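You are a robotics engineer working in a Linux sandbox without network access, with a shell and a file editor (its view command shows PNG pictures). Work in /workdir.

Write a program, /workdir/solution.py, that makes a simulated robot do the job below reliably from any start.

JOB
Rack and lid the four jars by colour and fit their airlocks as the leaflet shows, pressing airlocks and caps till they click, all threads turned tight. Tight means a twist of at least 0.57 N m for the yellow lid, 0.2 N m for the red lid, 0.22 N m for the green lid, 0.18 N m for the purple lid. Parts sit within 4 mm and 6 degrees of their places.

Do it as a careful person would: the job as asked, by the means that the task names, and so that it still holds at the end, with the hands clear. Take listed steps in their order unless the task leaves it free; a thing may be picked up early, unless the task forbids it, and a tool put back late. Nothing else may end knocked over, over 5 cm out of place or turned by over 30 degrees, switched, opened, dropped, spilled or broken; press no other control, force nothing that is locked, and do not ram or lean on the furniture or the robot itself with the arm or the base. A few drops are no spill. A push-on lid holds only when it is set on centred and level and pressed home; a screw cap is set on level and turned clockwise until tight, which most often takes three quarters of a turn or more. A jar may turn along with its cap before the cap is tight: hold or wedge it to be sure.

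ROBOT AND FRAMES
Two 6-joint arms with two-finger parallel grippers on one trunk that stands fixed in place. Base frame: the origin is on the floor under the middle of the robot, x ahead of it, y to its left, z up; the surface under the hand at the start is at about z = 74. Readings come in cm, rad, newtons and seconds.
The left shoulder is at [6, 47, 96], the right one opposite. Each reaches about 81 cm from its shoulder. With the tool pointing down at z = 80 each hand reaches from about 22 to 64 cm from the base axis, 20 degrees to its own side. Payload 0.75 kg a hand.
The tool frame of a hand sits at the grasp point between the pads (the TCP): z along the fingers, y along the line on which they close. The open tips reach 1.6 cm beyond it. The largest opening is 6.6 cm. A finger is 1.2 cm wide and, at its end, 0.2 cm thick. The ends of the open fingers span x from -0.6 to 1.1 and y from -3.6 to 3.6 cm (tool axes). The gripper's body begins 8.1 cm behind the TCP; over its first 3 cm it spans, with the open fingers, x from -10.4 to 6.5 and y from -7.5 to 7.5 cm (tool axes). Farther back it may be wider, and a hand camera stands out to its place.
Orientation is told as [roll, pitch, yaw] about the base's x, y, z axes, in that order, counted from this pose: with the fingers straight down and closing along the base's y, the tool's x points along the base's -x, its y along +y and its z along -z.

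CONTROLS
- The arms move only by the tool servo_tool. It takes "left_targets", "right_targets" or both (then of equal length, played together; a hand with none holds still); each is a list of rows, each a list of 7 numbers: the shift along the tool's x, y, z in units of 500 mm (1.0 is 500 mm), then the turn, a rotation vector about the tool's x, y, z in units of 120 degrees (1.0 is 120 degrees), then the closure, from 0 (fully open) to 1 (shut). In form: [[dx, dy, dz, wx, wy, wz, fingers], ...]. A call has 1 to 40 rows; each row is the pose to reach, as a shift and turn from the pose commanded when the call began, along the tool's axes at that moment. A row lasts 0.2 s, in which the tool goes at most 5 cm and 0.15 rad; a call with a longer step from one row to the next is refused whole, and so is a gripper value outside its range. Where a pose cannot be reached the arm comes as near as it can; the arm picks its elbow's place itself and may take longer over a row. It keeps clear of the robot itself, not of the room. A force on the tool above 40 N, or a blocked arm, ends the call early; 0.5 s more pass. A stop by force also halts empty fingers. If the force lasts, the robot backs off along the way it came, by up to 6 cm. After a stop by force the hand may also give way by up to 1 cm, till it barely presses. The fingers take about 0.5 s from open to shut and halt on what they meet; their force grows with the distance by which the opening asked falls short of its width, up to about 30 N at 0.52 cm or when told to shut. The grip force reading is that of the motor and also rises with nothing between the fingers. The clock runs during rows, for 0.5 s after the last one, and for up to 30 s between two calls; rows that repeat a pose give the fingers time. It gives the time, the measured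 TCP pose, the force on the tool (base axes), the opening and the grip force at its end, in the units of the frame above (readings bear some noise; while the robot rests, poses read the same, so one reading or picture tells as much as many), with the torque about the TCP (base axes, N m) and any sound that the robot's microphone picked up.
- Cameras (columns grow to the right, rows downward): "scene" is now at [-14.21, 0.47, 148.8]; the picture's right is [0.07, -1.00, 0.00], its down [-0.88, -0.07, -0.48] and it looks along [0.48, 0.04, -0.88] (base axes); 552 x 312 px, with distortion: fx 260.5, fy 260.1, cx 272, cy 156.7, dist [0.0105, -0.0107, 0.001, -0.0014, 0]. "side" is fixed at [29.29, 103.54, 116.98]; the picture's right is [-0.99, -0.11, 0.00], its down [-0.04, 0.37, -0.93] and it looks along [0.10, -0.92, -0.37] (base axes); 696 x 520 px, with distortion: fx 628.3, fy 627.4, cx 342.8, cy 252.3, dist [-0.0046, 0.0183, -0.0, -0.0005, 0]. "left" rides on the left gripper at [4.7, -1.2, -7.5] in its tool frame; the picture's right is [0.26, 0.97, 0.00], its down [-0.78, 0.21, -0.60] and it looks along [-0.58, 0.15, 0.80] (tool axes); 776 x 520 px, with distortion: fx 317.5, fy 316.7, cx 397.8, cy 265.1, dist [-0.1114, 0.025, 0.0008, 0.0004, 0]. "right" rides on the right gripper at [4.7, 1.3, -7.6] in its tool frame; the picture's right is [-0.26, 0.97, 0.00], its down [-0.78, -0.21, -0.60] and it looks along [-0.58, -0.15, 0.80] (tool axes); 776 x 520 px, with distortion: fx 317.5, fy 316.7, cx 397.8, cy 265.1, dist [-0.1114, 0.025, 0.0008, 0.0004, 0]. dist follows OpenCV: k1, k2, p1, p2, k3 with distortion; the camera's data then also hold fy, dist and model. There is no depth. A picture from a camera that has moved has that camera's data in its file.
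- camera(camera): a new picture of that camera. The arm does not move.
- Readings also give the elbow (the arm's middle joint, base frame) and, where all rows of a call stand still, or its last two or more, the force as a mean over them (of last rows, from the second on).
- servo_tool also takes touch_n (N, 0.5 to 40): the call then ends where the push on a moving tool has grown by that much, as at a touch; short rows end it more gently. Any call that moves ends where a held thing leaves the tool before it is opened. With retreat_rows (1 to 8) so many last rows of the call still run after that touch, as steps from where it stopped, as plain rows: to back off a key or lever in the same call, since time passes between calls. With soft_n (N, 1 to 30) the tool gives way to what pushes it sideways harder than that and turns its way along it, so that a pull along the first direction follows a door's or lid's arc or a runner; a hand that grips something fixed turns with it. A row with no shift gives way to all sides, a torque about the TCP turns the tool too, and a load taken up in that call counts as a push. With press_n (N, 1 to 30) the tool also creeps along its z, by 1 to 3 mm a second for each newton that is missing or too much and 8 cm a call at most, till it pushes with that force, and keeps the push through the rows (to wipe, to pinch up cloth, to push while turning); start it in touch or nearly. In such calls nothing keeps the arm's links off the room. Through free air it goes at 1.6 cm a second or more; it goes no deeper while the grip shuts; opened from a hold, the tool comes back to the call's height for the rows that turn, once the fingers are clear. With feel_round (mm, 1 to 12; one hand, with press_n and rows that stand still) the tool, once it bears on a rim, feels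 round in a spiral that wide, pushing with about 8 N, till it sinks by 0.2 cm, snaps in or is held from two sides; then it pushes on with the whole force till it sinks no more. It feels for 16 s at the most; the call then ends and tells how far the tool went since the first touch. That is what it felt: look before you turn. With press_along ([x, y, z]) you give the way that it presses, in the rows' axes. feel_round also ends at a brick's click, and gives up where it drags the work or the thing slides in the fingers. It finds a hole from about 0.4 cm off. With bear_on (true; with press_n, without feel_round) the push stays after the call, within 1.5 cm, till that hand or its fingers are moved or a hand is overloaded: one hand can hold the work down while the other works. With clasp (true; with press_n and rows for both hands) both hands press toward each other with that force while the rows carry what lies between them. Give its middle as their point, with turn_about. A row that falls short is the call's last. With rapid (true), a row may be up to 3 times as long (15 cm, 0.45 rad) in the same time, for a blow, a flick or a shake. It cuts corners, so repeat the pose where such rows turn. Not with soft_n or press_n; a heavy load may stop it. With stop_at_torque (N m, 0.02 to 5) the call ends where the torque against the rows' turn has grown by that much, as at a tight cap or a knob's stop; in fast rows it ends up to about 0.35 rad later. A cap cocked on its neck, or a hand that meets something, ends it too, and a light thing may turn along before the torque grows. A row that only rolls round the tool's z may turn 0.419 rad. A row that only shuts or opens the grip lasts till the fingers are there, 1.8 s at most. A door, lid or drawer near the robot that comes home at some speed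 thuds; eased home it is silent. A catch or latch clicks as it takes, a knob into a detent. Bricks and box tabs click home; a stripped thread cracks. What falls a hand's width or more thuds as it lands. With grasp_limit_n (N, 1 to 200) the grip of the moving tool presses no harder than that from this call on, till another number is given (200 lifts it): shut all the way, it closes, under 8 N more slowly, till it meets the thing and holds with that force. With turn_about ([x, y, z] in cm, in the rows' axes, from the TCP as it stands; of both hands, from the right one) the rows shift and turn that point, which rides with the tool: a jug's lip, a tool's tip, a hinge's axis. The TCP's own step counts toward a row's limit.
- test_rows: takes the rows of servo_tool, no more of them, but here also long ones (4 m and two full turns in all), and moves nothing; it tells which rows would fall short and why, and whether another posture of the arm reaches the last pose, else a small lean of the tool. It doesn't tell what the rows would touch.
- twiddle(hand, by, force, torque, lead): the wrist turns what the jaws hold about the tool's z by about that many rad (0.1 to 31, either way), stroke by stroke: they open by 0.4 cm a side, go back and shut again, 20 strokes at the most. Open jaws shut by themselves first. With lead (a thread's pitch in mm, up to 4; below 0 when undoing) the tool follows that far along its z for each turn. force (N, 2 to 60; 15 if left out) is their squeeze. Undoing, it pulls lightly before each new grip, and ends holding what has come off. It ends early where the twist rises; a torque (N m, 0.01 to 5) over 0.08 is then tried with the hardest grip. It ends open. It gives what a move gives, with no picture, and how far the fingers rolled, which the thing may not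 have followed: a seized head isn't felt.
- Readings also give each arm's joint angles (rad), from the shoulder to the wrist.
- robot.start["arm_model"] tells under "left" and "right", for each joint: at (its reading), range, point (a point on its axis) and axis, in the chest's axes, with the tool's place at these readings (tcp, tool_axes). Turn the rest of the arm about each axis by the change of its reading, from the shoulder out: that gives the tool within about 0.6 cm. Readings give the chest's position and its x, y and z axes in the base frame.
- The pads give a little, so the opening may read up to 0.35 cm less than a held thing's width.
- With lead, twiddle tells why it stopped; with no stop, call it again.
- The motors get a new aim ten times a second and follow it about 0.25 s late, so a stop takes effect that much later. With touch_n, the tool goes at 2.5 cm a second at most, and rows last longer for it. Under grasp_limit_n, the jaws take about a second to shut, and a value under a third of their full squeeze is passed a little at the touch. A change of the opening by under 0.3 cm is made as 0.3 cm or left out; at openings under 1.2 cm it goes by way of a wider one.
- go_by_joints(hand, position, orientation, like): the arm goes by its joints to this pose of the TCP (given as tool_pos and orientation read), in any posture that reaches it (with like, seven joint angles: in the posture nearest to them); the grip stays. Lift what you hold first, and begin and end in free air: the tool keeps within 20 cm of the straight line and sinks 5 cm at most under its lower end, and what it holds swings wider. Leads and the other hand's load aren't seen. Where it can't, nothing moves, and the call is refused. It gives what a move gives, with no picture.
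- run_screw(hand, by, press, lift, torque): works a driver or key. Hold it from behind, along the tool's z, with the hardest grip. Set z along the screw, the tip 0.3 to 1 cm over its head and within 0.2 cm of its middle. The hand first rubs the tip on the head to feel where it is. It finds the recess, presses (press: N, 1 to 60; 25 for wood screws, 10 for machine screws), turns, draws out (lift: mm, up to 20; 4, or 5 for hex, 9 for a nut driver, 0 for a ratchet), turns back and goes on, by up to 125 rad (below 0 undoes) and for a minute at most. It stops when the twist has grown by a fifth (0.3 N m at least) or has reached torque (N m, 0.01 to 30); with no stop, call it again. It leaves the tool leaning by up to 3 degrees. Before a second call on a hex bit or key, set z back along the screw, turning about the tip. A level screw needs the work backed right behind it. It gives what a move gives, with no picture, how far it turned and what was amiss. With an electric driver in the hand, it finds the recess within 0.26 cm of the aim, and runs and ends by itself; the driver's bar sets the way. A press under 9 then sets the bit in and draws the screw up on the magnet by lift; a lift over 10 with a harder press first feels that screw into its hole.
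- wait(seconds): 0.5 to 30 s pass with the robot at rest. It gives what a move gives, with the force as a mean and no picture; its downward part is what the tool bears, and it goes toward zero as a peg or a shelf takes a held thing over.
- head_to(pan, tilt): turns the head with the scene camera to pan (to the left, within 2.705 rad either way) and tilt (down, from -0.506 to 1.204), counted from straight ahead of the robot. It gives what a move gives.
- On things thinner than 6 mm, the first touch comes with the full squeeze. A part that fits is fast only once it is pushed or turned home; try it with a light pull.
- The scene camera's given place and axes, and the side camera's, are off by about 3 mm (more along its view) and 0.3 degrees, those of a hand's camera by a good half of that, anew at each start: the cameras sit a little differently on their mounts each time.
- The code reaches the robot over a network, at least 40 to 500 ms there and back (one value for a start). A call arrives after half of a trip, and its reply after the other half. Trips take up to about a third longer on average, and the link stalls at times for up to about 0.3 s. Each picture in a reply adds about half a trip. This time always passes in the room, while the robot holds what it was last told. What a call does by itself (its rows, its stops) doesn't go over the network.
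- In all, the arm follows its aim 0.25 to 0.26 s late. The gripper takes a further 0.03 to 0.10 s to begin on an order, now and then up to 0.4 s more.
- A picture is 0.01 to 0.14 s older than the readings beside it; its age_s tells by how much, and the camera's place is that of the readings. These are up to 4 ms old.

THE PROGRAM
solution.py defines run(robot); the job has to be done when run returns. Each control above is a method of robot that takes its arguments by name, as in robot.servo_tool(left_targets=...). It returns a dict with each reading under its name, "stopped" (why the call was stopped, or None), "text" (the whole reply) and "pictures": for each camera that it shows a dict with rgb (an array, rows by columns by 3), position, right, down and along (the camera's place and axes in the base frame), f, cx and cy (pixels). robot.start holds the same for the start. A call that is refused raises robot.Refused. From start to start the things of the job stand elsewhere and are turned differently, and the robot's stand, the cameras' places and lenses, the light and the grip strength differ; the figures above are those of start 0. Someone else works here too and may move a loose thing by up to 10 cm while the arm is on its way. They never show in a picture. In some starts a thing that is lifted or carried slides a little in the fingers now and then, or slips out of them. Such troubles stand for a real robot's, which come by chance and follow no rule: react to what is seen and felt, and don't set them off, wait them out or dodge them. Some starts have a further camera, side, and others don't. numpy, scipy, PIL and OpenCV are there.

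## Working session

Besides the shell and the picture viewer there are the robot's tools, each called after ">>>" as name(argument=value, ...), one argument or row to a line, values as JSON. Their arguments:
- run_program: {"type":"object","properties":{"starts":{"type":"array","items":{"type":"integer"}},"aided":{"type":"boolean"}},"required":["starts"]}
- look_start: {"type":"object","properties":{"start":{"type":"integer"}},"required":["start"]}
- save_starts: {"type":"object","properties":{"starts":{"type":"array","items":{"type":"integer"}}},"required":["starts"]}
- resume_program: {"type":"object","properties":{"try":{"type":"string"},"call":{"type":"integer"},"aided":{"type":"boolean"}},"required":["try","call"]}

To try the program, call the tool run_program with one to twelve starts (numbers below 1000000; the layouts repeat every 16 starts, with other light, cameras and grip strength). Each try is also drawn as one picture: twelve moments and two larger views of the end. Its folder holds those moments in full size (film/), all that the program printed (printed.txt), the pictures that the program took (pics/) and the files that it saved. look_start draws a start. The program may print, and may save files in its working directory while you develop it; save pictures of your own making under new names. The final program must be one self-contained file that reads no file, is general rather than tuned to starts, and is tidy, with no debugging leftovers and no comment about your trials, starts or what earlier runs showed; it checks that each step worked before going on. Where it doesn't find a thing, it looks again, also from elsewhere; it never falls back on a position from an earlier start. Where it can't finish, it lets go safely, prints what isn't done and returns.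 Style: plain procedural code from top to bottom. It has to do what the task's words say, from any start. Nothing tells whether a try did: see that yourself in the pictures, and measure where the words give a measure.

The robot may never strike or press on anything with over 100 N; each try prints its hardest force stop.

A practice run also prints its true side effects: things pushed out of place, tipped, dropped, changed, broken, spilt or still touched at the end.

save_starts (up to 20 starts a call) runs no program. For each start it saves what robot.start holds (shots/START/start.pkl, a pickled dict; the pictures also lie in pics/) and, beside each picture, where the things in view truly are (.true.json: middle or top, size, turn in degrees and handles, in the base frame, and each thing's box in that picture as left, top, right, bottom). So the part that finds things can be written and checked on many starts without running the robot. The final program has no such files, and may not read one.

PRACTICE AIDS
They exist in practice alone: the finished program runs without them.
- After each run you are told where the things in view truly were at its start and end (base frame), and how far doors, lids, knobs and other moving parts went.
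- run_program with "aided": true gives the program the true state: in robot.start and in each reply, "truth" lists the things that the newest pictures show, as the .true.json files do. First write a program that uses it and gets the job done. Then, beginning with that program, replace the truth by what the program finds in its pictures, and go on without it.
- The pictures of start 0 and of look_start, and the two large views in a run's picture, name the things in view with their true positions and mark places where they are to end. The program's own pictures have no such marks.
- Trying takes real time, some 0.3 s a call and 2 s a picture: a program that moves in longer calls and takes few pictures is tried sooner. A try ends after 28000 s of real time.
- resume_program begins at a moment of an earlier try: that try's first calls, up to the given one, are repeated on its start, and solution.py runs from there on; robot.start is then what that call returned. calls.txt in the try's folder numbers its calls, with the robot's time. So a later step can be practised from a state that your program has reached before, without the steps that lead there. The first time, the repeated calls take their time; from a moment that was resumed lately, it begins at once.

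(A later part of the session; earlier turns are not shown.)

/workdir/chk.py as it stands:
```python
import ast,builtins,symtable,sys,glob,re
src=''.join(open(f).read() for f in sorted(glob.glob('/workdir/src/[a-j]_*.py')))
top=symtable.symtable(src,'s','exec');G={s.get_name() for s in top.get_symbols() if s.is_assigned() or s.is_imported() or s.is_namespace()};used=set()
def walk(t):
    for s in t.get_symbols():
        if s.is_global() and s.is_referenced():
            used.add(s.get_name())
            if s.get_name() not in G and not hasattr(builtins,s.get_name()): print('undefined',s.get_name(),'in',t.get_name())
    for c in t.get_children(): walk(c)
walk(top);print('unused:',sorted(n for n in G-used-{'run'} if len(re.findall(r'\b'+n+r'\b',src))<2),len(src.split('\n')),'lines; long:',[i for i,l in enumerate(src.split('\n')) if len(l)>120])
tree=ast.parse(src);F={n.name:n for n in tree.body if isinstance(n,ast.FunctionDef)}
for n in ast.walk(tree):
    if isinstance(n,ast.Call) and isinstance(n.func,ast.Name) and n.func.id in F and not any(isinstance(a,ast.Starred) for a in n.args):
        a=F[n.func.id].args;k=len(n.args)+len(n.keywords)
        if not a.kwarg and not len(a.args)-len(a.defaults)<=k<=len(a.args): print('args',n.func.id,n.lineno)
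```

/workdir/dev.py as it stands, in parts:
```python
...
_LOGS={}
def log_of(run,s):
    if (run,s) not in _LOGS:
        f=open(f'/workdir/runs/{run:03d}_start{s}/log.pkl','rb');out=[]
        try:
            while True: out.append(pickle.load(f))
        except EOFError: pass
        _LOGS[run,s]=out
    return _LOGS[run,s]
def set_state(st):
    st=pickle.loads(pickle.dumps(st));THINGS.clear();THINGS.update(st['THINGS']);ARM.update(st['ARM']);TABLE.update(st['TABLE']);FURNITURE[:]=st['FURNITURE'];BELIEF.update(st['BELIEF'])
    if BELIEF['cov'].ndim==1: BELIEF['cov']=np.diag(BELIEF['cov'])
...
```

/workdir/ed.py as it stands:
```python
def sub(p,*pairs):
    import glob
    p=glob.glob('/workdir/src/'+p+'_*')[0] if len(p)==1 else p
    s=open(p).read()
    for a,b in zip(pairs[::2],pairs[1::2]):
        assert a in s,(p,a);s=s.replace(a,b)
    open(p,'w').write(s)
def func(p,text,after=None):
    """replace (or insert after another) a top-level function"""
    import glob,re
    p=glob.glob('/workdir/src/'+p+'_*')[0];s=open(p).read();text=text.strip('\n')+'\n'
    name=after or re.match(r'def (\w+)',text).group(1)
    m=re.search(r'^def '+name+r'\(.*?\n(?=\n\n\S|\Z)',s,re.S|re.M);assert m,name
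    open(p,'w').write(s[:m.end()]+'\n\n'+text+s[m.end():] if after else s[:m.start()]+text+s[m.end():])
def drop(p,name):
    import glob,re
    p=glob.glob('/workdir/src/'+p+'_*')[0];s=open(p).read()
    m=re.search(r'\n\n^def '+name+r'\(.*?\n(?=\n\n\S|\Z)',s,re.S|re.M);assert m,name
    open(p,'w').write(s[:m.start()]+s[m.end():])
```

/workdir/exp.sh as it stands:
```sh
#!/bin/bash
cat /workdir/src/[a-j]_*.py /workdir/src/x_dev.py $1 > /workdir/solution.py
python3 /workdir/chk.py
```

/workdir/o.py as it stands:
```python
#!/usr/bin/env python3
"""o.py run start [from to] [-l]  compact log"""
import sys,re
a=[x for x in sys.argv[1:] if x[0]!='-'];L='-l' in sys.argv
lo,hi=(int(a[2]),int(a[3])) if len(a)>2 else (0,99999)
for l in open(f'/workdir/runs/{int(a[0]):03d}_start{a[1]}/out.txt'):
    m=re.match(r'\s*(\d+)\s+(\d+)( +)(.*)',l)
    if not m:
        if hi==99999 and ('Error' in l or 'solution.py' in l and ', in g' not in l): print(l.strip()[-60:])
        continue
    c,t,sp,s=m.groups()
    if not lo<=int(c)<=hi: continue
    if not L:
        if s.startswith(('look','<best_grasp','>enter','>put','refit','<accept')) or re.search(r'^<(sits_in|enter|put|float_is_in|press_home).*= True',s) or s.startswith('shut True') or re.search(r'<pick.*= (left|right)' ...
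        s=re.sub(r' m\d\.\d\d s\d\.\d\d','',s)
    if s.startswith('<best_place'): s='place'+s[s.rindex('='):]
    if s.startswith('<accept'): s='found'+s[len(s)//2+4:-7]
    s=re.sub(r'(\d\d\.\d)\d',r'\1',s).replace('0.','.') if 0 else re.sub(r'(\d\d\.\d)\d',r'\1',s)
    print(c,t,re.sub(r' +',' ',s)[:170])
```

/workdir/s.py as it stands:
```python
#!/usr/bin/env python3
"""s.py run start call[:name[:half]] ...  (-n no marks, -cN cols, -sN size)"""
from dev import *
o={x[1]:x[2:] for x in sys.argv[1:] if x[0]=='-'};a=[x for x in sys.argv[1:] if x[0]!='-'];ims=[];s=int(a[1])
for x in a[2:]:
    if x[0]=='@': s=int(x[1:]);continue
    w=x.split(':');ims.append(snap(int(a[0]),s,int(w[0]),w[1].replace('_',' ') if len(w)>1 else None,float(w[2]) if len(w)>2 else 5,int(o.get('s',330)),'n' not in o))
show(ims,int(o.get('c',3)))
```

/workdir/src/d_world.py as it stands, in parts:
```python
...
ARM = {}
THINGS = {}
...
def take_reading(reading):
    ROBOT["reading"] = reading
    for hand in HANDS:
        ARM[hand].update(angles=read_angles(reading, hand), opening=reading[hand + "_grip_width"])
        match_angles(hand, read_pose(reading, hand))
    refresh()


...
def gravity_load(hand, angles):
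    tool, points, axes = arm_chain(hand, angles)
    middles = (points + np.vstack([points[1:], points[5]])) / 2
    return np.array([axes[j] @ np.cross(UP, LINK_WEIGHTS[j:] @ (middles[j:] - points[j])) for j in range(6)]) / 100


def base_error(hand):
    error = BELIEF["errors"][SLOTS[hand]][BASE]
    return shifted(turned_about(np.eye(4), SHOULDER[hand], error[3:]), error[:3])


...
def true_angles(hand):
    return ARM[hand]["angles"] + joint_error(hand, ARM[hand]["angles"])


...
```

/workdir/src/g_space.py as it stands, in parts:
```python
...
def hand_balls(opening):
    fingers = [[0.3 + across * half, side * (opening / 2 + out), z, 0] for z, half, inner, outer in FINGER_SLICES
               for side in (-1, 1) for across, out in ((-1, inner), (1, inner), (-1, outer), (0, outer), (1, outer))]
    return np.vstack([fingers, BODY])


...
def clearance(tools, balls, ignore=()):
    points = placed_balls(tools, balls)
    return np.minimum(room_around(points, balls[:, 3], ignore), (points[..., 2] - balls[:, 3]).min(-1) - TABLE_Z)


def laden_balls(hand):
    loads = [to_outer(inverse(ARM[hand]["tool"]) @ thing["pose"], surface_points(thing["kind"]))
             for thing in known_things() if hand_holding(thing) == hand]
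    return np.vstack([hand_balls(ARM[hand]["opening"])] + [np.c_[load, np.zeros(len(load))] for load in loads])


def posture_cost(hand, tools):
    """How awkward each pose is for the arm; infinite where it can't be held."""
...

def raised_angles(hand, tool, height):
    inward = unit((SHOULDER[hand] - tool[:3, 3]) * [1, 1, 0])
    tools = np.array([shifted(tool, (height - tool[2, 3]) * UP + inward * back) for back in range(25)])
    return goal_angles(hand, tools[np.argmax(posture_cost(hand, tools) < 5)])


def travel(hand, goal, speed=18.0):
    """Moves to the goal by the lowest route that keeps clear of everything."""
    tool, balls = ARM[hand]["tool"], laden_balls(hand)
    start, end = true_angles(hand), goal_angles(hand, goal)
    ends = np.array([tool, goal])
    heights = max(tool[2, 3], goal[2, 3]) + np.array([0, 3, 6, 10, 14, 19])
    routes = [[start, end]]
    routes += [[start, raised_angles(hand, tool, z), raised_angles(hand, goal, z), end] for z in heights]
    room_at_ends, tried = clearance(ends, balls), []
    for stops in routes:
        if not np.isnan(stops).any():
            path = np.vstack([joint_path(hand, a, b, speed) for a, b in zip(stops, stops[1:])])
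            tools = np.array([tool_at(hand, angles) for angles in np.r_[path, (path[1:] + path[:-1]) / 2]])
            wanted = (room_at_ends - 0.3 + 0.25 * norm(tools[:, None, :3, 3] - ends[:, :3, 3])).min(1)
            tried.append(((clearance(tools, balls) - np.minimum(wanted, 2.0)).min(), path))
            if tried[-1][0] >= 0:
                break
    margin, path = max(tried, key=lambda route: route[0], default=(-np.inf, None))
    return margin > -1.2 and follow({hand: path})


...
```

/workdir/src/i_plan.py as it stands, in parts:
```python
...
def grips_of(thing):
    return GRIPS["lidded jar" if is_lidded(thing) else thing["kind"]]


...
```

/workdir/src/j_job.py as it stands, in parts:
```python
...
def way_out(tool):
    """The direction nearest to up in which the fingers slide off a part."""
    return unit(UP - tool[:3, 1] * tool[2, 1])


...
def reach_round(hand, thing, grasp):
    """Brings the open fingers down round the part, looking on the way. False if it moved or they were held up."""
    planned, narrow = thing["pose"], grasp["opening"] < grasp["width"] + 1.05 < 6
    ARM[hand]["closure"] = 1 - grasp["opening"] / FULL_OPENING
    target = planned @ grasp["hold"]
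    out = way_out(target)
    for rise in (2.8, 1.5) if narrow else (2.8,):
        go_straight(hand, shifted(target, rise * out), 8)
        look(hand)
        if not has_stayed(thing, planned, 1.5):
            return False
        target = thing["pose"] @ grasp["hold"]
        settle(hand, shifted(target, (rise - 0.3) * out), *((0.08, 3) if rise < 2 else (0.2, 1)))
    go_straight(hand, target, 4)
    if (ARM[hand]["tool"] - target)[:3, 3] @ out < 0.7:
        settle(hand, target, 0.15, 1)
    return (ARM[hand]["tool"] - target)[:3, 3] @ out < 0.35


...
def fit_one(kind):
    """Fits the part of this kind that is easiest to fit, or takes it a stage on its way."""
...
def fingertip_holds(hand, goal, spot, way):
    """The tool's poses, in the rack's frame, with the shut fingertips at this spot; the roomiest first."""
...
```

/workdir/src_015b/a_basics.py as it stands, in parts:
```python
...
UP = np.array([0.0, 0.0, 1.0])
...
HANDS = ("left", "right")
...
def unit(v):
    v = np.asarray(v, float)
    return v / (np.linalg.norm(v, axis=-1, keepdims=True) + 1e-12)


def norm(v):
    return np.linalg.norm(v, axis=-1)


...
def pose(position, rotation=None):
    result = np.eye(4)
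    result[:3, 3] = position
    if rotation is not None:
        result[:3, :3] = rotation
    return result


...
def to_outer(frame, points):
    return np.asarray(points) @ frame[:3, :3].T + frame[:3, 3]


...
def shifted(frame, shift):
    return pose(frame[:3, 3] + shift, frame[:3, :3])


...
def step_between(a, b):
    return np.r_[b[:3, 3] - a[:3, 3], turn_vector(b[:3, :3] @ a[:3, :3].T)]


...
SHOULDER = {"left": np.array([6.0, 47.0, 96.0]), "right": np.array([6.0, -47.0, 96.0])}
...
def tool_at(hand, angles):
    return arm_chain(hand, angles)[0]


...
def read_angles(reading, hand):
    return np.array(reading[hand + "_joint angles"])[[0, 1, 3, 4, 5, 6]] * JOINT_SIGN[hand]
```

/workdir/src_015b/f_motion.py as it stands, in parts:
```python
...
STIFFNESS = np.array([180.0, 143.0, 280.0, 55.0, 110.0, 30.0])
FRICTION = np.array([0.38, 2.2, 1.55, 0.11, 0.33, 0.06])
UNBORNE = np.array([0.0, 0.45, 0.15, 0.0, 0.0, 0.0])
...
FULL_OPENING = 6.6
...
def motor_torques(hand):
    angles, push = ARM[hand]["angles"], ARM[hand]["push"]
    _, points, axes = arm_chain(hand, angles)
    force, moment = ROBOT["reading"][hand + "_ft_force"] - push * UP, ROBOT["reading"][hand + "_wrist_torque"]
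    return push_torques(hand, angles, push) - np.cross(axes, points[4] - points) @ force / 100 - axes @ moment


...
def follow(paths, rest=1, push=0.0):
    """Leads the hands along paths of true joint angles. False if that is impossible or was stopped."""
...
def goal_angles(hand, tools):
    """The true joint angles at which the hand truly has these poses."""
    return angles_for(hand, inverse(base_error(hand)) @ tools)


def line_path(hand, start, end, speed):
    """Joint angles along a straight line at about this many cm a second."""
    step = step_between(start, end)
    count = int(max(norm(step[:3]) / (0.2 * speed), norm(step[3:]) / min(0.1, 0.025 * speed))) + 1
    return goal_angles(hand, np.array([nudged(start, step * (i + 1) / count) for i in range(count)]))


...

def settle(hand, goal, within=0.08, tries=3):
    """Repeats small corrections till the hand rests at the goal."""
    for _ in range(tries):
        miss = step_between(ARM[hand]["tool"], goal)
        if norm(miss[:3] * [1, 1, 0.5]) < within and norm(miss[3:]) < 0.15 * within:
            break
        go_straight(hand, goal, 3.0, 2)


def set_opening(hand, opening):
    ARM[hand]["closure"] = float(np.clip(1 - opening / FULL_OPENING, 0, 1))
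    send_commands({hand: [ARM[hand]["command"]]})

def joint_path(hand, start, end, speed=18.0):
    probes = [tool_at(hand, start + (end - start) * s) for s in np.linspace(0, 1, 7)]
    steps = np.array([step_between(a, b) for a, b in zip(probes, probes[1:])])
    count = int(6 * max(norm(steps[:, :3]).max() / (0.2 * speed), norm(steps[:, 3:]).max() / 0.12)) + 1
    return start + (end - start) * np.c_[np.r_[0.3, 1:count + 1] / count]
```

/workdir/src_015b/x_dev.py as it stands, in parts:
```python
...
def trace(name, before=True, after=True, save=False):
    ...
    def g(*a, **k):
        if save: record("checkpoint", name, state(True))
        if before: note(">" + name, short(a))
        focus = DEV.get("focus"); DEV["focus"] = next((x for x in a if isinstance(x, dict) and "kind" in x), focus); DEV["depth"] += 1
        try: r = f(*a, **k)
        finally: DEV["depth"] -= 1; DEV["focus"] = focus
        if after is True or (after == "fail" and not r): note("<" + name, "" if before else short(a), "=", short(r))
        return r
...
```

```bash
cd /workdir && ./o.py 16 124 795 830 -l | cut -c1-130 | grep look; ./o.py 16 124 908 950 -l | cut -c1-150; ./s.py 16 124 806:float_4 813:float_4 913:cap_4 918:cap_4 921:cap_4 925:cap_4 927:cap_4 931:cap_4 -c4 -s300
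```

```text
796 1294 look r float 4(44.7,-49.4,75.1) t88 m0.74 s1.00 err(0.16,-0.02,0.01) T90 rack m0.00
801 1300 look r float 4(44.7,-49.0,78.4) t90 m0.68 s0.80 err(0.11,0.36,-0.53) T90 rack m0.00 in(0.57,-0.11,2.26)
804 1309 look r float 4(32.9,-12.3,97.1) t1 m0.81 s0.51 err(0.01,0.63,-0.41) T0 rack m0.92 in(0.57,-0.15,2.31)
806 1311 look r float 4(33.1,-12.2,96.5) t0 m0.79 s0.52 err(0.01,0.67,-0.39) T0 rack m0.99 in(0.56,-0.16,2.34)
808 1312 look r float 4(32.9,-12.2,95.6) t0 m0.85 s0.51 err(0.09,0.57,-0.45) T0 rack m0.93 in(0.55,-0.17,2.36)
812 1317 look r float 4(33.1,-12.2,94.5) t1 m0.74 s0.32 err(0.13,0.63,-0.46) T1 rack m0.98 in(0.56,-0.21,2.36)
815 1320 look r float 4(32.8,-12.5,96.1) t0 m0.79 s0.54 err(0.06,0.65,-0.47) T1 rack m0.97 in(0.54,-0.19,2.38)
817 1322 look r float 4(33.1,-12.3,95.7) t1 m0.80 s0.54 err(0.10,0.66,-0.44) T1 rack m0.99 in(0.54,-0.18,2.38)
823 1330 look r float 4(33.1,-12.1,94.6) t1 m0.67 s0.30 err(0.10,0.69,-0.44) T2 rack m0.98 in(0.55,-0.22,2.38)
826 1332 look r float 4(32.8,-12.5,96.1) t1 m0.80 s0.54 err(0.04,0.65,-0.42) T0 rack m0.97 in(0.54,-0.19,2.39)
828 1334 look r float 4(32.8,-12.3,95.7) t0 m0.82 s0.55 err(0.08,0.68,-0.43) T1 rack m0.97 in(0.53,-0.18,2.39)
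908 1430 look r float 4(33.1,-12.0,90.2) t0 m0.00 s0.00 err(-0.09,0.17,-0.03) T0 rack m0.93
908 1430 <float_is_in right float 4(33.1,-12.0,90.2) t0 m0.00 s0.00 err(-0.09,0.17,-0.03) T0 @airlock 4(33.0,-12.0,93.7) t0 = True
908 1430 >fit_one cap
908 1430 <best_grasp cap 1(33.0,-26.3,75.6) t0 m0.00 s0.00 err(0.10,-0.02,0.00) T0 = grasp right g0 sl35 c5.2 o5.8
908 1430 <best_grasp cap 2(39.0,-22.0,75.6) t0 m0.99 s0.33 err(0.00,0.03,0.02) T0 = grasp right g0 sl35 c5.1 o5.8
908 1430 <best_grasp cap 3(39.1,-33.7,75.6) t1 m0.00 s0.00 = grasp right g0 sl35 c5.1 o5.8
908 1430 <best_grasp cap 4(36.6,-43.2,75.4) t25 m0.00 s0.00 = grasp right g0 sl45 c4.1 o5.8
908 1430 >bring cap 4(36.6,-43.2,75.4) t25 m0.00 s0.00 @airlock 3(32.8,14.7,92.9) t0 
908 1430 <best_grasp cap 4(36.6,-43.2,75.4) t25 m0.00 s0.00 = grasp right g0 sl45 c4.1 o5.8
910 1436 look r cap 4(36.6,-43.2,75.3) t24 m0.96 s1.00 rack m0.00
912 1438 look r cap 4(36.6,-43.2,75.3) t24 m0.94 s1.00 rack m0.00
916 1444 shut True 3.68 32.8
918 1446 look r cap 4(36.7,-43.2,79.4) t26 m0.93 s0.70 rack m0.00 in(0.59,-0.04,1.21)
918 1446 <pick cap 4(36.7,-43.2,79.4) t26 m0.93 s0.70 = right
918 1446 place= 3.81 @airlock 3(32.8,14.7,92.9) t0 (32.4,14.4,94.1)
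918 1446 >put right cap 4(36.7,-43.2,79.4) t26 m0.93 s0.70 @airlock 3(32.8,14.7,92.9) t0 (32.4,14.4,94.1) True
921 1454 refit m0.12 (-0.60,0.40,0.07) cap 4(32.0,15.3,96.7) t16 m0.80 s0.76
921 1454 look r cap 4(32.0,15.3,96.7) t16 m0.80 s0.76 rack m0.00 in(0.64,0.66,1.05)
921 1454 place= 9.86 @airlock 3(32.8,14.7,92.9) t0 (32.7,13.9,94.0)
921 1454 >put right cap 4(32.0,15.3,96.7) t16 m0.80 s0.76 @airlock 3(32.8,14.7,92.9) t0 (32.7,13.9,94.0) True
923 1457 look r cap 4(32.5,14.6,96.0) t1 m0.72 s0.71 rack m0.00 in(0.66,0.67,1.03)
923 1457 >enter right cap 4(32.5,14.6,96.0) t1 m0.72 s0.71 @airlock 3(32.8,14.7,92.9) t0
925 1459 look r cap 4(32.6,14.7,95.7) t0 m0.75 s0.68 rack m0.00 in(0.67,0.67,1.03)
927 1461 look r cap 4(32.7,15.0,94.9) t16 m0.72 s0.76 rack m0.00 in(0.69,0.67,1.04)
931 1468 refit m0.03 (-0.07,0.34,-0.59) cap 4(32.6,15.2,93.8) t2 m0.86 s0.71
931 1468 look r cap 4(32.6,15.2,93.8) t2 m0.86 s0.71 rack m0.00 in(1.11,1.01,1.46)
934 1471 look r cap 4(32.7,14.7,94.5) t0 m0.74 s0.79 rack m0.00 in(1.05,1.01,1.42)
936 1472 refit m0.64 (-0.59,-1.10,0.32) cap 4(32.2,14.1,95.1) t26 m0.86 s0.76
936 1472 look r cap 4(32.2,14.1,95.1) t26 m0.86 s0.76 rack m0.00 in(1.66,0.64,0.36)
940 1480 look r cap 4(32.7,14.8,93.8) t1 m0.80 s0.79 rack m0.00 in(1.66,0.65,0.36)
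943 1483 look r cap 4(32.5,14.8,94.5) t0 m0.69 s0.76 rack m0.00 in(1.63,0.65,0.37)
945 1484 look r cap 4(32.7,15.2,94.9) t15 m0.72 s0.76 rack m0.00 in(1.61,0.66,0.39)
949 1492 look r cap 4(32.7,14.8,93.9) t2 m0.79 s0.76 rack m0.00 in(1.58,0.69,0.41)
```

View /workdir/v/a.png

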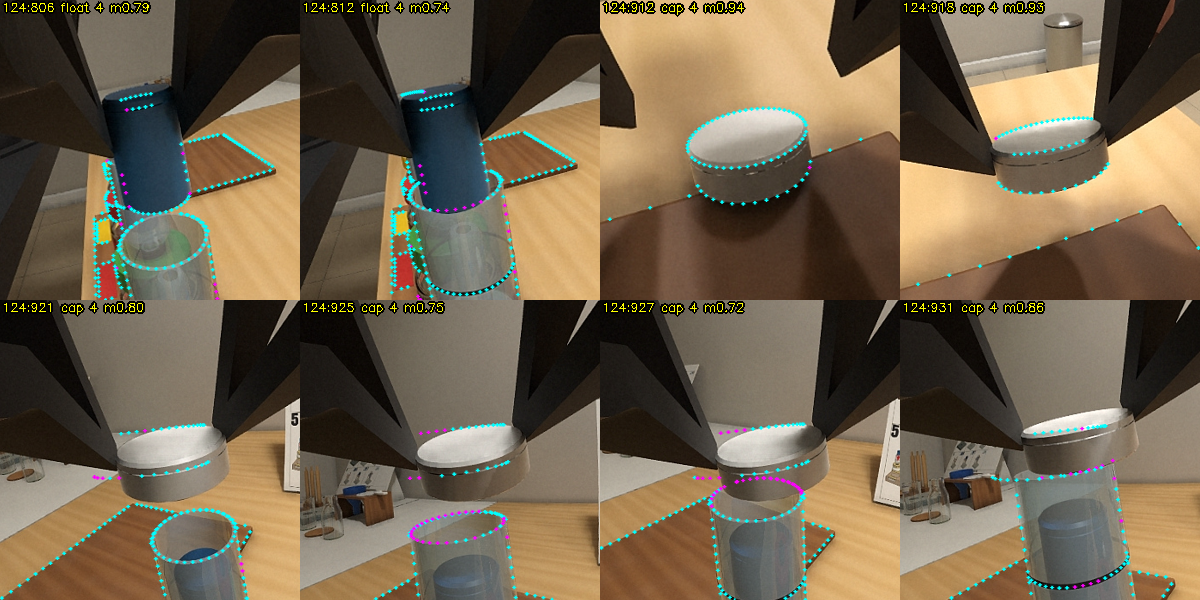

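```bash
cd /workdir && ./o.py 16 124 1030 1760 | cut -c1-120 | grep -v fit_one | head -30; ./s.py 16 124 796:float_4:3 801:float_4:3 1013:cap_4:4 1130:cap_4:4 1150:cap_4:4 1170:cap_4:4 1300:cap_4:4 1700:cap_4:4 -c4 -s300
```

```text
1031 1615 <reach_round left cap 2(45.9,-0.13,74.6) t0 err(-0.09,-0.05,0.02) T0 grasp left g0 sl35 c1.9 o5.8 = False
1034 1618 <pick cap 2(45.9,-0.13,74.6) t1 err(-0.09,-0.05,0.02) T0 = None
1034 1618 >bring cap 2(45.9,-0.13,74.6) t1 err(-0.09,-0.05,0.02) T0 @airlock 3(32.8,14.7,92.8) t0 
1044 1631 place= 0.84 @airlock 3(32.8,14.7,92.8) t0 (32.9,14.6,94.7)
1056 1648 !! None ['heard: snap'] [[1.3, -2.3, 24.3], [-0.7, 0.9, 0.6]]
1060 1655 >bring cap 3(39.1,-33.7,75.6) t1 @airlock 2(32.7,5.92,92.8) t0 
1071 1674 place= 0.57 @airlock 2(32.7,5.92,92.8) t0 (32.5,5.70,94.4)
1092 1704 !! None ['heard: snap'] [[0.5, -1.0, 0.4], [-4.4, -9.9, 11.7]]
1096 1710 >bring cap 1(33.0,-26.3,75.6) t1 err(0.02,-0.07,0.00) T0 @airlock 1(32.9,-3.11,92.9) t0 
1106 1726 place= 0.09 @airlock 1(32.9,-3.11,92.9) t0 (32.7,-3.29,94.3)
1119 1746 !! None ['heard: snap'] [[-0.1, -0.8, 0.3], [-0.4, 1.4, 21.8]]
1123 1753 >bring cap 4(46.0,-52.0,74.4) t3 @airlock 4(33.1,-12.1,92.9) t0 
1132 1767 place= 1.10 @airlock 4(33.1,-12.1,92.9) t0 (33.1,-11.9,94.4)
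1198 1857 <enter = False
1198 1857 place= 16.1 @None(46.0,-6.00,74.6) t0 (45.8,-6.13,76.0)
1206 1868 >bring cap 4(46.0,-6.00,74.7) t1 @airlock 4(33.2,-12.1,92.9) t0 
1215 1882 place= 0.02 @airlock 4(33.2,-12.1,92.9) t0 (32.9,-12.2,94.4)
1280 1971 <enter = False
1280 1971 place= 15.0 @None(46.0,-6.00,74.6) t0 (45.8,-6.51,76.0)
1288 1983 >bring cap 4(46.0,-5.90,74.7) t1 @airlock 4(33.2,-12.0,92.9) t0 
1297 1998 place= 0.01 @airlock 4(33.2,-12.0,92.9) t0 (32.9,-12.3,94.6)
1362 2085 <enter = False
1362 2085 place= 13.8 @None(46.0,-6.00,74.6) t0 (46.0,-6.66,76.3)
1370 2097 >bring cap 4(46.0,-6.11,74.8) t0 @airlock 4(33.3,-11.9,92.9) t0 
1380 2109 place= 0.01 @airlock 4(33.3,-11.9,92.9) t0 (33.1,-11.9,94.6)
1445 2198 <enter = False
1445 2198 place= 13.7 @None(46.0,-6.00,74.6) t0 (45.9,-6.45,76.3)
1453 2210 >bring cap 4(45.7,-6.12,74.7) t0 @airlock 4(33.2,-11.9,92.9) t0 
1462 2222 place= 0.01 @airlock 4(33.2,-11.9,92.9) t0 (32.8,-12.1,94.4)
1527 2311 <enter = False
```

View /workdir/v/a.png

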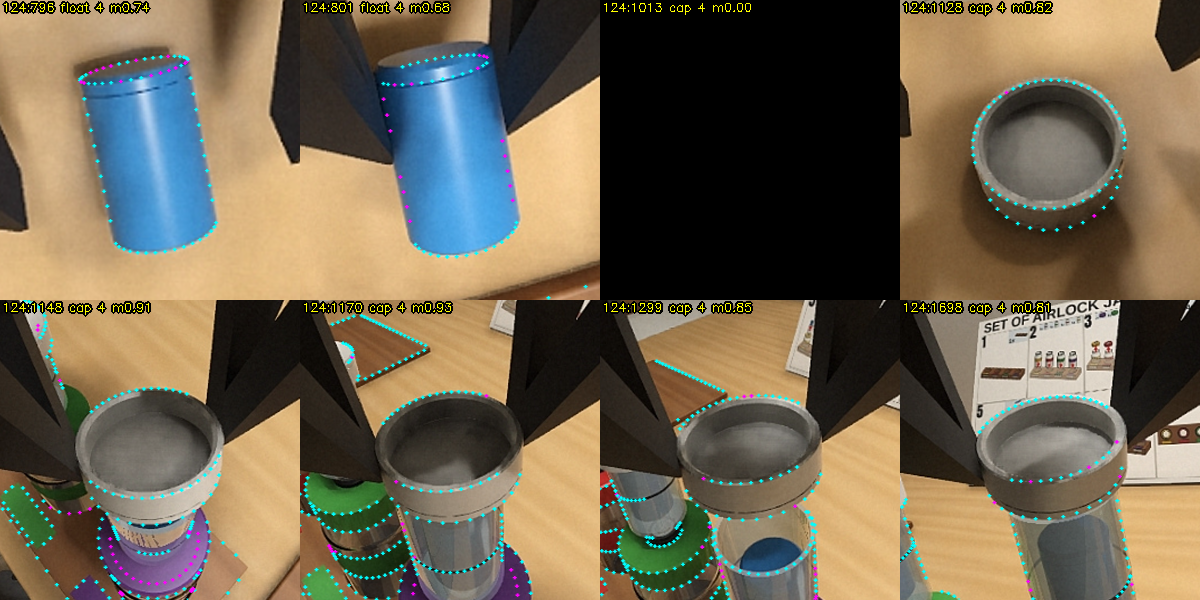

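```bash
cd /workdir && cat > t36.py <<'E'
exec(open("dev.py").read())
import re
run=int(sys.argv[1])
for s in map(int,sys.argv[2:]):
    L=log_of(run,s)
    for l in open(f'runs/{run:03d}_start{s}/out.txt'):
        m=re.match(r'\s*(\d+)\s+\d+ +<reach_round (\w+) (\w+ \w+)\(.* t(\d+) .* g(\d) sl(-?\d+) c(\S+) o(\S+)',l)
        if not m: continue
        c,h,n=int(m[1]),m[2],m[3];r=[r for r in L if r[1]=='look' and r[0]<=c][-1];set_state(r[3]);t=THINGS[n];g=grips_of(t)[int(m[5])];o=[]
        if r[0]==c: print(s,c,n,'moved');continue
        for x in L:
            if r[0]<x[0]<=c and x[1]=='servo_tool':
                take_reading(x[3]);T=ARM[h]['tool'];miss=to_outer(T,[.3,0,g[1]])-to_outer(t['pose'],g[0]*UP)
                o.append('%.2f(y%.2f cl%.2f F%.0f)'%(miss@way_out(T),miss@T[:3,1],clearance(T[None],hand_balls(ARM[h]['opening']),(n,))[0],x[3][h+'_ft_force'][2]))
        print(s,c,h[0],n,'t'+m[4],'g'+m[5],'sl'+m[6],'o'+m[8],' '.join(o))
    _LOGS.clear()
E
python3 t36.py 16 112 113 114 124; python3 t36.py 15 8 13 14; cat t31.py
```

```text
112 74 green jar moved
112 729 l cap 2 t0 g0 sl35 o4.9 3.03(y-0.13 cl1.59 F1) 0.58(y-0.02 cl0.34 F2) 0.50(y0.00 cl0.32 F2)
113 106 yellow jar moved
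113 150 l purple jar t92 g1 sl120 o6.6 2.70(y0.14 cl2.50 F-1) 0.70(y0.06 cl2.10 F0)
113 183 r purple jar t90 g1 sl45 o6.6 2.61(y0.13 cl1.47 F-0) 0.42(y0.13 cl1.21 F1) 0.36(y0.04 cl1.19 F2)
113 603 r airlock 1 t0 g1 sl35 o5.2 2.68(y0.09 cl1.26 F-0) 0.36(y0.15 cl1.28 F1) 0.36(y0.12 cl1.25 F1)
114 548 r airlock 4 t90 g2 sl70 o1.9 3.05(y0.28 cl1.89 F2) 0.49(y0.05 cl0.57 F2) 0.38(y0.07 cl0.47 F2)
114 606 airlock 2 moved
114 616 r airlock 2 t89 g2 sl70 o1.9 2.75(y0.05 cl1.24 F1) 0.46(y0.08 cl0.26 F2) 0.44(y0.30 cl0.46 F0)
124 98 yellow jar moved
124 135 green jar moved
124 656 airlock 4 moved
124 1021 l cap 2 t0 g0 sl25 o5.8 2.66(y0.01 cl1.67 F2) 0.52(y0.01 cl0.77 F2) 0.48(y0.01 cl0.74 F-0)
124 1031 l cap 2 t0 g0 sl35 o5.8 2.77(y0.01 cl2.19 F1) 0.40(y0.13 cl0.58 F3) 0.40(y0.10 cl0.58 F1)
8 582 r airlock 4 t90 g1 sl45 o5.2 2.89(y0.18 cl2.50 F2) 0.48(y0.11 cl1.28 F4) 0.39(y0.13 cl1.20 F3)
8 801 l cap 2 t0 g0 sl45 o5.8 3.10(y0.11 cl0.92 F-2) 0.39(y0.13 cl0.53 F2) 0.43(y0.04 cl0.58 F2)
8 884 r cap 4 t1 g0 sl25 o5.8 2.69(y-0.13 cl2.50 F-0) 0.32(y-0.15 cl0.55 F0) 0.42(y-0.16 cl0.66 F1)
13 544 r airlock 2 t90 g1 sl55 o4.2 1.32(y-0.28 cl0.60 F0) 1.37(y-0.29 cl0.65 F2) 1.06(y-0.22 cl0.41 F-1) 0.49(y-0.41 cl0.48 F1) 0.39(y-0.40 cl0.42 F-1)
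14 86 l red jar t1 g0 sl15 o6.4 2.76(y-0.10 cl2.50 F2) 0.34(y0.03 cl2.50 F-0) 0.39(y-0.05 cl2.50 F-0)
14 152 l purple jar t90 g1 sl-120 o6.6 3.06(y-0.31 cl2.50 F0) 0.80(y-0.12 cl2.35 F0)
exec(open("dev.py").read())
# held upright airlocks near a lid: match, and spread of the tip over fits from perturbed starts
import os
if not os.path.exists('v/held.pkl'):
    D=[]
    for s in (1,2,3,6,8,10,11,13,14,15):
        last=-99
        for r in [r for r in log_of(15,s) if r[1]=='look']:
            F=[t for t in r[3]['THINGS'].values() if t['kind']=='airlock' and t['on'] in HANDS and t['pose'][2,2]>.95 and 91.3<t['pose'][2,3]<92.3]
            if F and r[0]-last>18:
                last=r[0];v=view_at(15,s,r[0]);v['rgb']=v['rgb'].astype(np.float16);D.append((s,r[0],F[0]['name'],v,r[3]))
        _LOGS.clear()
    pickle.dump(D,open('v/held.pkl','wb'))
D=pickle.load(open('v/held.pkl','rb'));rng=np.random.default_rng(0);M=[];S=[];E=[];ims=[];per={}
for s,c,n,v,st in D:
    set_state(st);v['rgb']=v['rgb'].astype(np.float32);t=THINGS[n];lid=min((x for x in known_things() if x['kind']=='lid'),key=lambda x:norm(x['pose'][:3,3]-t['pose'][:3,3]))
    F=[fit_alone(v,t,nudged(t['pose'],rng.normal(size=6)*[.08,.08,.08,.02,.02,0]),spread(.3,.3,.08),(7,4,3,3)) for _ in range(6)]
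    tips=np.array([to_outer(f['pose'],[0,0,-4.5]) for f in F]);b=max(F,key=lambda f:f['match'])
    M.append(b['match']);S.append(norm(tips[:,:2].std(0)))
    e=matched_edges(v,b,4);g=agreement(e['offset'],e['score'],np.zeros(len(e['pixels'])),2)
    for k in set(e['number']): m=e['number']==k;per.setdefault(k,[]).append((g[m].max(1).mean(),(g[m]*e['offset'][m]).sum()/(g[m].sum()+1e-6)))
    T=[x for x in v['truth'] if 'airlock' in x['name'] and x['centre'][2]>91];L=[x for x in v['truth'] if x['name']==lid['name']]
    if T and L: E.append(b['pose'][:3,3]-lid['pose'][:3,3]-(np.array(T[0]['centre'])-L[0]['centre']))
print(len(D),'match',np.percentile(M,[5,25,50,75]),'tip spread',np.percentile(S,[50,75,90,100]));E=np.array(E);print(len(E),'err',E.mean(0),E.std(0),np.percentile(norm(E[:,:2]),[50,75,90]))
print({k:np.mean(x,0).round(2).tolist() for k,x in sorted(per.items())})
```

```bash
cd /workdir && cat > t37.py <<'E'
exec(open("dev.py").read())
import os
if not os.path.exists('v/fr.pkl'):
    D=[]
    for s in (112,113,114,116,117,118,119,120,121,124,125,127):
        L=log_of(16,s);last=None;prev=L[0][3]
        for r in L:
            if r[1]=='look': set_state(r[3]);last=r
            if r[1]=='servo_tool':
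                for h in HANDS:
                    rows=r[2].get(h+'_targets')
                    if last and rows and 3<len(rows)<16 and last[0]==r[0]-1 and not any(t['on']==h for t in THINGS.values()):
                        take_reading(r[3]);ARM[h]['push']=0;d=read_angles(r[3],h)-read_angles(prev,h)
                        D.append(np.r_[s,h=='right',d,motor_torques(h)+UNBORNE,gravity_load(h,ARM[h]['angles'])])
                prev=r[3]
        _LOGS.clear()
    pickle.dump(np.array(D),open('v/fr.pkl','wb'))
D=pickle.load(open('v/fr.pkl','rb'));print(len(D))
for j in range(6):
    m=abs(D[:,2+j])>0.015;sg=np.sign(D[m,2+j]);y=D[m,8+j];g=D[m,14+j];g0=np.median(abs(g))
    A=np.c_[sg,sg*(abs(g)-g0),0*sg+1,abs(g)-g0];c=np.linalg.lstsq(A,y,rcond=1e-6)[0]
    print(j,m.sum(),'pos',(sg>0).mean().round(2),'g',np.percentile(g,[5,50,95]),'coef',c,'sd %.2f -> %.2f'%(y.std(),(y-A@c).std()))
    if j in(1,2): print('   by start/hand',np.array([np.median((y*sg)[(D[m,0]==s)&(D[m,1]==h)]) for s in np.unique(D[:,0]) for h in (0,1)]))
E
python3 t37.py
```

```text
1111
0 604 pos 0.54 g [0. 0. 0.] coef [0.1 0.  0.  0. ] sd 0.29 -> 0.27
1 849 pos 0.81 g [ 2.1   7.63 10.15] coef [ 1.27  0.23 -0.7  -0.1 ] sd 1.02 -> 0.60
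   by start/hand [0.5  0.49 0.52 0.59 0.5  0.79 0.44 0.71 0.27 0.48 0.53 0.78 0.76 0.64 0.3  0.79 0.56 0.56 0.57 0.7  0.75 0.7  0.29 0.86]
2 714 pos 0.6 g [2.24 4.07 4.48] coef [ 0.87  0.23 -0.19  0.02] sd 1.20 -> 0.88
   by start/hand [0.46 0.69 1.   0.88 0.51 1.22 0.9  0.99 1.16 1.49 0.96 0.72 0.56 0.72 0.45 1.57 0.77 0.6  0.69 1.01 0.67 0.97 0.88 1.03]
3 631 pos 0.56 g [-0.45 -0.03  0.42] coef [ 0.02 -0.02 -0.01 -0.05] sd 0.08 -> 0.08
4 884 pos 0.23 g [-0.46  0.03  0.28] coef [ 0.05  0.02  0.07 -0.19] sd 0.26 -> 0.26
5 644 pos 0.48 g [0. 0. 0.] coef [-0.  0. -0.  0.] sd 0.04 -> 0.04
```

```bash
cd /workdir && python3 - <<'E'
from ed import *
func('f','''
def settle(hand, goal, within=0.08, tries=3):
    """Repeats small corrections till the hand rests at the goal; a joint that stays short is led further."""
    lead, before, most = 0.0, 0.0, 0.8 * FRICTION / STIFFNESS
    for _ in range(tries):
        miss = step_between(ARM[hand]["tool"], goal)
        if norm(miss[:3] * [1, 1, 0.5]) < within and norm(miss[3:]) < 0.15 * within:
            break
        short = goal_angles(hand, goal) - true_angles(hand)
        lead, before = np.clip(lead + 0.8 * short, -most, most) * (short * before > 0), short
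        follow({hand: line_path(hand, ARM[hand]["tool"], goal, 3.0) + lead}, 2)
''')
sub('j','''    if (ARM[hand]["tool"] - target)[:3, 3] @ out < 0.7:
        settle(hand, target, 0.15, 1)''','''    if (ARM[hand]["tool"] - target)[:3, 3] @ out < 0.9:
        settle(hand, target, 0.15, 2)''')
func('g','''
def raised(hand, tool, height):
    """The pose at this height over the tool's, drawn toward the shoulder as far as the arm needs."""
    inward = unit((SHOULDER[hand] - tool[:3, 3]) * [1, 1, 0])
    tools = np.array([shifted(tool, (height - tool[2, 3]) * UP + inward * back) for back in range(25)])
    return tools[np.argmax(posture_cost(hand, tools) < 5)]


def route_through(hand, stops, speed):
    """A path that goes straight up and down, as far as the wrist allows, and by the joints in between."""
    legs = []
    for number, (start, end) in enumerate(zip(stops, stops[1:])):
        line = line_path(hand, start, end, 0.8 * speed)
        keeps_line = len(stops) > 2 and number != 1 and (line[:, 4] > 0.3).all()
        legs.append(line if keeps_line else joint_path(hand, goal_angles(hand, start), goal_angles(hand, end), speed))
    return np.vstack(legs)
''',after='raised_angles')
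drop('g','raised_angles')
sub('g','''    start, end = true_angles(hand), goal_angles(hand, goal)
''','','''    routes = [[start, end]]
    routes += [[start, raised_angles(hand, tool, z), raised_angles(hand, goal, z), end] for z in heights]
''','''    routes = [ends] + [np.array([tool, raised(hand, tool, z), raised(hand, goal, z), goal]) for z in heights]
''','''        if not np.isnan(stops).any():
            path = np.vstack([joint_path(hand, a, b, speed) for a, b in zip(stops, stops[1:])])
''','''        if not np.isnan(goal_angles(hand, stops)).any():
            path = route_through(hand, stops, speed)
''')
E
./exp.sh; for x in "113 686 690" "117 758 761" "117 787 789" "127 685 687" "127 821 823"; do ./o.py 16 $x -l | grep -E "travel|best_grasp" | tail -3| cut -c1-150; done
cat > t38.py <<'E'
exec(open("/workdir/dev.py").read())
src=open('/workdir/src/g_space.py').read().replace("    return margin > -1.2 and follow({hand: path})","    print(hand,tool[:3,3],goal[:3,3],room_at_ends,np.array([t[0] for t in tried]),len(path));return False");exec(src)
for s,c,k in [(113,688,'airlock'),(117,760,'cap'),(117,788,'cap'),(127,686,'float'),(127,822,'cap')]:
    r=[r for r in log_of(16,s) if r[1]=='checkpoint' and r[0]<=c][-2];set_state(r[3]);print(s,r[0]);fit_one(k)
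r=[r for r in log_of(16,118) if r[1]=='checkpoint' and r[0]==907][0];set_state(r[3])
for hold in fingertip_holds('right',shifted(THINGS['rack']['pose'],[13.6,-1,0]),[16,-5.5,.8],1)[:3]: travel('right',THINGS['rack']['pose']@pose([0,-1,4])@hold)
E
python3 t38.py
```

```text
unused: [] 2246 lines; long: []
688 1152 <travel right (58.2,-36.4,84.6) = False
688 1152 <best_grasp airlock 3(56.4,-34.5,76.8) t91 m0.70 s0.70 = grasp right g2 sl-90 c35.2 o1.8
688 1152 <best_grasp airlock 3(56.4,-34.5,76.8) t91 m0.70 s0.70 = grasp right g2 sl-90 c35.2 o1.8
760 1391 <best_grasp cap 3(39.2,-19.8,75.7) t1 m0.00 s0.00 = grasp right g0 sl-30 c17.4 o5.8
760 1391 <best_grasp cap 4(39.3,-8.32,75.6) t0 m0.00 s0.00 err(0.05,-0.02,0.06) T0 = grasp left g0 sl25 c7.4 o5.8
760 1391 <best_grasp cap 2(32.7,-14.0,75.6) t1 m0.00 s0.00 err(0.08,-0.06,0.01) T0 = grasp left g0 sl35 c4.8 o5.8
788 1443 <best_grasp cap 3(39.3,-19.8,75.6) t1 m1.00 s0.19 = grasp right g0 sl55 c13.1 o5.8
788 1443 <best_grasp cap 4(39.3,-8.29,75.6) t1 m0.97 s1.00 err(0.10,-0.07,0.05) T0 = grasp left g0 sl45 c8.4 o5.8
788 1443 <best_grasp cap 4(39.3,-8.29,75.6) t1 m0.97 s1.00 err(0.10,-0.07,0.05) T0 = grasp left g0 sl45 c8.4 o5.8
686 1136 <best_grasp float 3(56.8,-33.0,76.7) t0 m0.00 s0.00 err(-0.15,0.09,0.02) T0 = grasp right g0 sl15 c17.0 o4.2
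686 1136 <best_grasp float 4(30.8,-18.4,75.1) t91 m0.00 s0.00 err(-0.09,0.10,0.02) T90 = grasp right g0 sl-120 c21.6 o4.2
686 1136 <best_grasp float 1(45.9,0.13,75.7) t1 m0.93 s1.00 err(0.01,0.08,-0.01) T0 = grasp left g0 sl35 c1.0 o4.2
822 1358 <best_grasp cap 3(35.6,-23.1,75.6) t1 m0.00 s0.00 err(-0.04,0.13,0.03) T0 = grasp right g0 sl-15 c19.3 o5.8
822 1358 <best_grasp cap 4(40.5,-28.7,75.6) t1 m0.00 s0.00 = grasp right g0 sl-15 c19.2 o5.8
822 1358 <best_grasp cap 2(46.1,0.06,74.7) t0 m0.95 s1.00 = grasp left g0 sl35 c1.8 o5.8
113 688Traceback (most recent call last):
  File "/workdir/t38.py", line 4, in <module>
    r=[r for r in log_of(16,s) if r[1]=='checkpoint' and r[0]<=c][-2];set_state(r[3]);print(s,r[0]);fit_one(k)
                                                                                                    ~~~~~~~^^^
  File "/workdir/src/j_job.py", line 367, in fit_one
    bring(thing, goal, places, onward)
    ~~~~~^^^^^^^^^^^^^^^^^^^^^^^^^^^^^
  File "/workdir/src/j_job.py", line 302, in bring
    hand = thing["known"] and not thing["fitted"] and pick(thing, onward)
                                                      ~~~~^^^^^^^^^^^^^^^
  File "/workdir/src/j_job.py", line 91, in pick
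    ready = park(OTHER[hand]) and travel(hand, back_off(hand, planned @ grasp["hold"])) and look(hand)
                                  ~~~~~~^^^^^^^^^^^^^^^^^^^^^^^^^^^^^^^^^^^^^^^^^^^^^^^
  File "<string>", line 116, in travel
TypeError: object of type 'NoneType' has no len()
```

```bash
cd /workdir && sed -i 's/,len(path));return False/,path is not None and len(path),goal_angles(hand,goal),true_angles(hand));return False/' t38.py && python3 t38.py
```

```text
113 688
right [30.36 -4.11 98.64] [ 58.26 -36.45  84.6 ] [2.5 2.5] [] False [0.3 nan nan nan nan nan] [ 1.19  0.2   1.69 -0.51  0.81  0.92]
117 759
right [ 31.18   1.99 101.49] [ 28. -50. 105.] [2.5 2.5] [0.5] 18 [-0.12 -0.52  2.11  0.01  1.46 -0.12] [ 1.12  0.38  1.27 -0.04  1.02  0.06]
117 788
left [ 29.99  33.31 100.79] [38.78 -7.89 83.05] [2.5 1.1] [-4.13 -2.34 -2.47 -2.74 -2.84 -3.14 -3.43] 24 [-1.07  0.83  1.1   0.18  0.79 -0.37] [-0.15 -0.56  2.37 -0.55  1.02  1.12]
127 684
right [45.71 -0.34 83.63] [ 28. -50. 105.] [1.5 2.5] [-0.36 -0.73 -0.79 -0.97 -1.26 -1.43 -1.65] 19 [-0.17 -0.53  2.1   0.02  1.47 -0.17] [ 0.83  0.76  1.22  0.15  0.74 -0.3 ]
127 821
right [45.57 -0.69 81.7 ] [ 28. -50. 105.] [1.43 2.5 ] [-0.35 -1.25 -1.33 -1.5  -1.76 -1.99 -2.36] 19 [-0.17 -0.52  2.1   0.02  1.47 -0.17] [ 0.84  0.79  1.22  0.13  0.73 -0.29]
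right [ 31.48 -17.11 100.9 ] [ 24.74 -18.44  81.72] [2.5 1.3] [-2.67 -1.34 -1.34 -1.34 -1.34 -1.34 -1.29] 43 [ 1.12  0.24  2.19 -0.41  0.63 -1.71] [ 0.88 -0.09  1.9  -0.05  0.94  0.1 ]
right [ 31.48 -17.11 100.9 ] [ 24.57 -18.34  81.72] [2.5  1.41] [-2.54 -1.38 -1.38 -1.38 -1.37 -1.38 -1.38] 35 [ 1.13  0.26  2.16 -0.4   0.7  -1.53] [ 0.88 -0.09  1.9  -0.05  0.94  0.1 ]
right [ 31.48 -17.11 100.9 ] [ 24.57 -18.55  81.72] [2.5  1.62] [-2.71 -1.25 -1.24 -1.24 -1.26 -1.24 -1.25] 35 [ 1.11  0.22  2.23 -0.39  0.57 -1.89] [ 0.88 -0.09  1.9  -0.05  0.94  0.1 ]
```

```bash
cd /workdir && python3 - <<'E'
from ed import *
func('g','''
def spare_room(tools, ends, balls):
    """How much more room than wanted the hand has at each pose; near a way's ends it may be as tight as there."""
    wanted = (clearance(ends, balls) - 0.3 + 0.25 * norm(tools[..., None, :3, 3] - ends[:, :3, 3])).min(-1)
    return clearance(tools, balls) - np.minimum(wanted, 2.0)
''',after='pointing')
func('g','''
def raised(hand, tool, height, balls):
    """A handy pose at this height to which the way up from the tool's pose is clear."""
    inward = unit((SHOULDER[hand] - tool[:3, 3]) * [1, 1, 0])
    shifts = np.array([(height - tool[2, 3]) * UP + back * inward + side * np.cross(UP, inward)
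                       for back in (0, -3, 2, 4, 7, 11, 16, 22) for side in (0, -4, 4, -9, 9)])
    ways = np.array([[shifted(tool, share * shift) for share in np.linspace(0.1, 1, 8)] for shift in shifts])
    awkward = np.minimum(posture_cost(hand, ways), 200)
    cramped = -np.minimum(spare_room(ways, tool[None], balls).min(1), 0)
    return ways[np.argmin(0.4 * norm(shifts[:, :2]) + awkward[:, -1] + 0.2 * awkward.mean(1) + 20 * cramped), -1]
''')
func('g','''
def travel(hand, goal, speed=18.0):
    """Moves to the goal by the lowest route that keeps clear of everything."""
    ends, balls, tried = np.array([ARM[hand]["tool"], goal]), laden_balls(hand), []
    for rise in (None, 0, 3, 6, 10, 14, 19):
        tops = [] if rise is None else [raised(hand, end, ends[:, 2, 3].max() + rise, balls) for end in ends]
        stops = np.array([ends[0], *tops, goal])
        if not np.isnan(goal_angles(hand, stops)).any():
            path = route_through(hand, stops, speed)
            tools = np.array([base_error(hand) @ tool_at(hand, angles)
                              for angles in np.r_[path, (path[1:] + path[:-1]) / 2]])
            tried.append((spare_room(tools, ends, balls).min(), path))
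            if tried[-1][0] >= 0:
                break
    margin, path = max(tried, key=lambda route: route[0], default=(-np.inf, None))
    return margin > -1.2 and follow({hand: path})
''')
func('j','''
def back_off(hand, tool):
    """A pose over this one from which the camera has a good view of what was between the fingers."""
    inward = unit(SHOULDER[hand] - tool[:3, 3])
    choices = np.array([shifted(tool, up * way_out(tool) - back * tool[:3, 2] + nearer * inward)
                        for up, back, nearer in ((3, 4, 0), (5, 1, 0), (4, 0, 0), (3.5, 0, 2))])
    room = np.minimum(clearance(choices, hand_balls(FULL_OPENING)), 1.2)
    return choices[np.argmin(np.minimum(posture_cost(hand, choices), 99) / 4 + np.arange(4) - 6 * room)]
''')
E
./exp.sh; sed -i 's/room_at_ends,/clearance(ends,balls),/; s/hand,tool\[:3,3\]/hand,ends[0,:3,3]/; s/,goal_angles(hand,goal),true_angles(hand));return False/);return norm(goal[:3,3]*[1,0,1]-[28,0,105])<1/' t38.py; time python3 t38.py
```

```text
unused: [] 2255 lines; long: []
113 688
right [30.36 -4.11 98.64] [ 55.52 -38.14  82.11] [2.5 2.5] [0.04] 21
117 759
right [ 31.18   1.99 101.49] [ 28. -50. 105.] [2.5 2.5] [0.5] 18
left [ 27.92  50.02 105.29] [38.85 -7.89 83.06] [2.5  1.16] [-1.82 -0.89 -0.92 -1.44 -2.24 -1.87 -2.29] 35
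117 788
left [ 29.99  33.31 100.79] [38.78 -7.89 83.05] [2.5 1.1] [-2.97 -0.27 -0.84 -0.87 -1.4  -1.91 -1.82] 27
127 684
right [45.71 -0.34 83.63] [ 28. -50. 105.] [1.5 2.5] [0.04] 19
left [ 28.01  50.19 105.06] [45.38  1.89 84.08] [2.5  1.39] [0.3] 22
127 821
right [45.57 -0.69 81.7 ] [ 28. -50. 105.] [1.43 2.5 ] [0.07] 19
left [ 28.    49.96 105.38] [45.55  1.87 82.8 ] [2.5  1.59] [0.3] 22
right [ 31.48 -17.11 100.9 ] [ 24.74 -18.44  81.72] [2.5 1.3] [-2.43  0.04] 30
right [ 31.48 -17.11 100.9 ] [ 24.57 -18.34  81.72] [2.5  1.41] [-2.27  0.03] 28
right [ 31.48 -17.11 100.9 ] [ 24.57 -18.55  81.72] [2.5  1.62] [-2.43  0.07] 31
real	0m9.001s
user	0m8.292s
sys	0m0.767s
```

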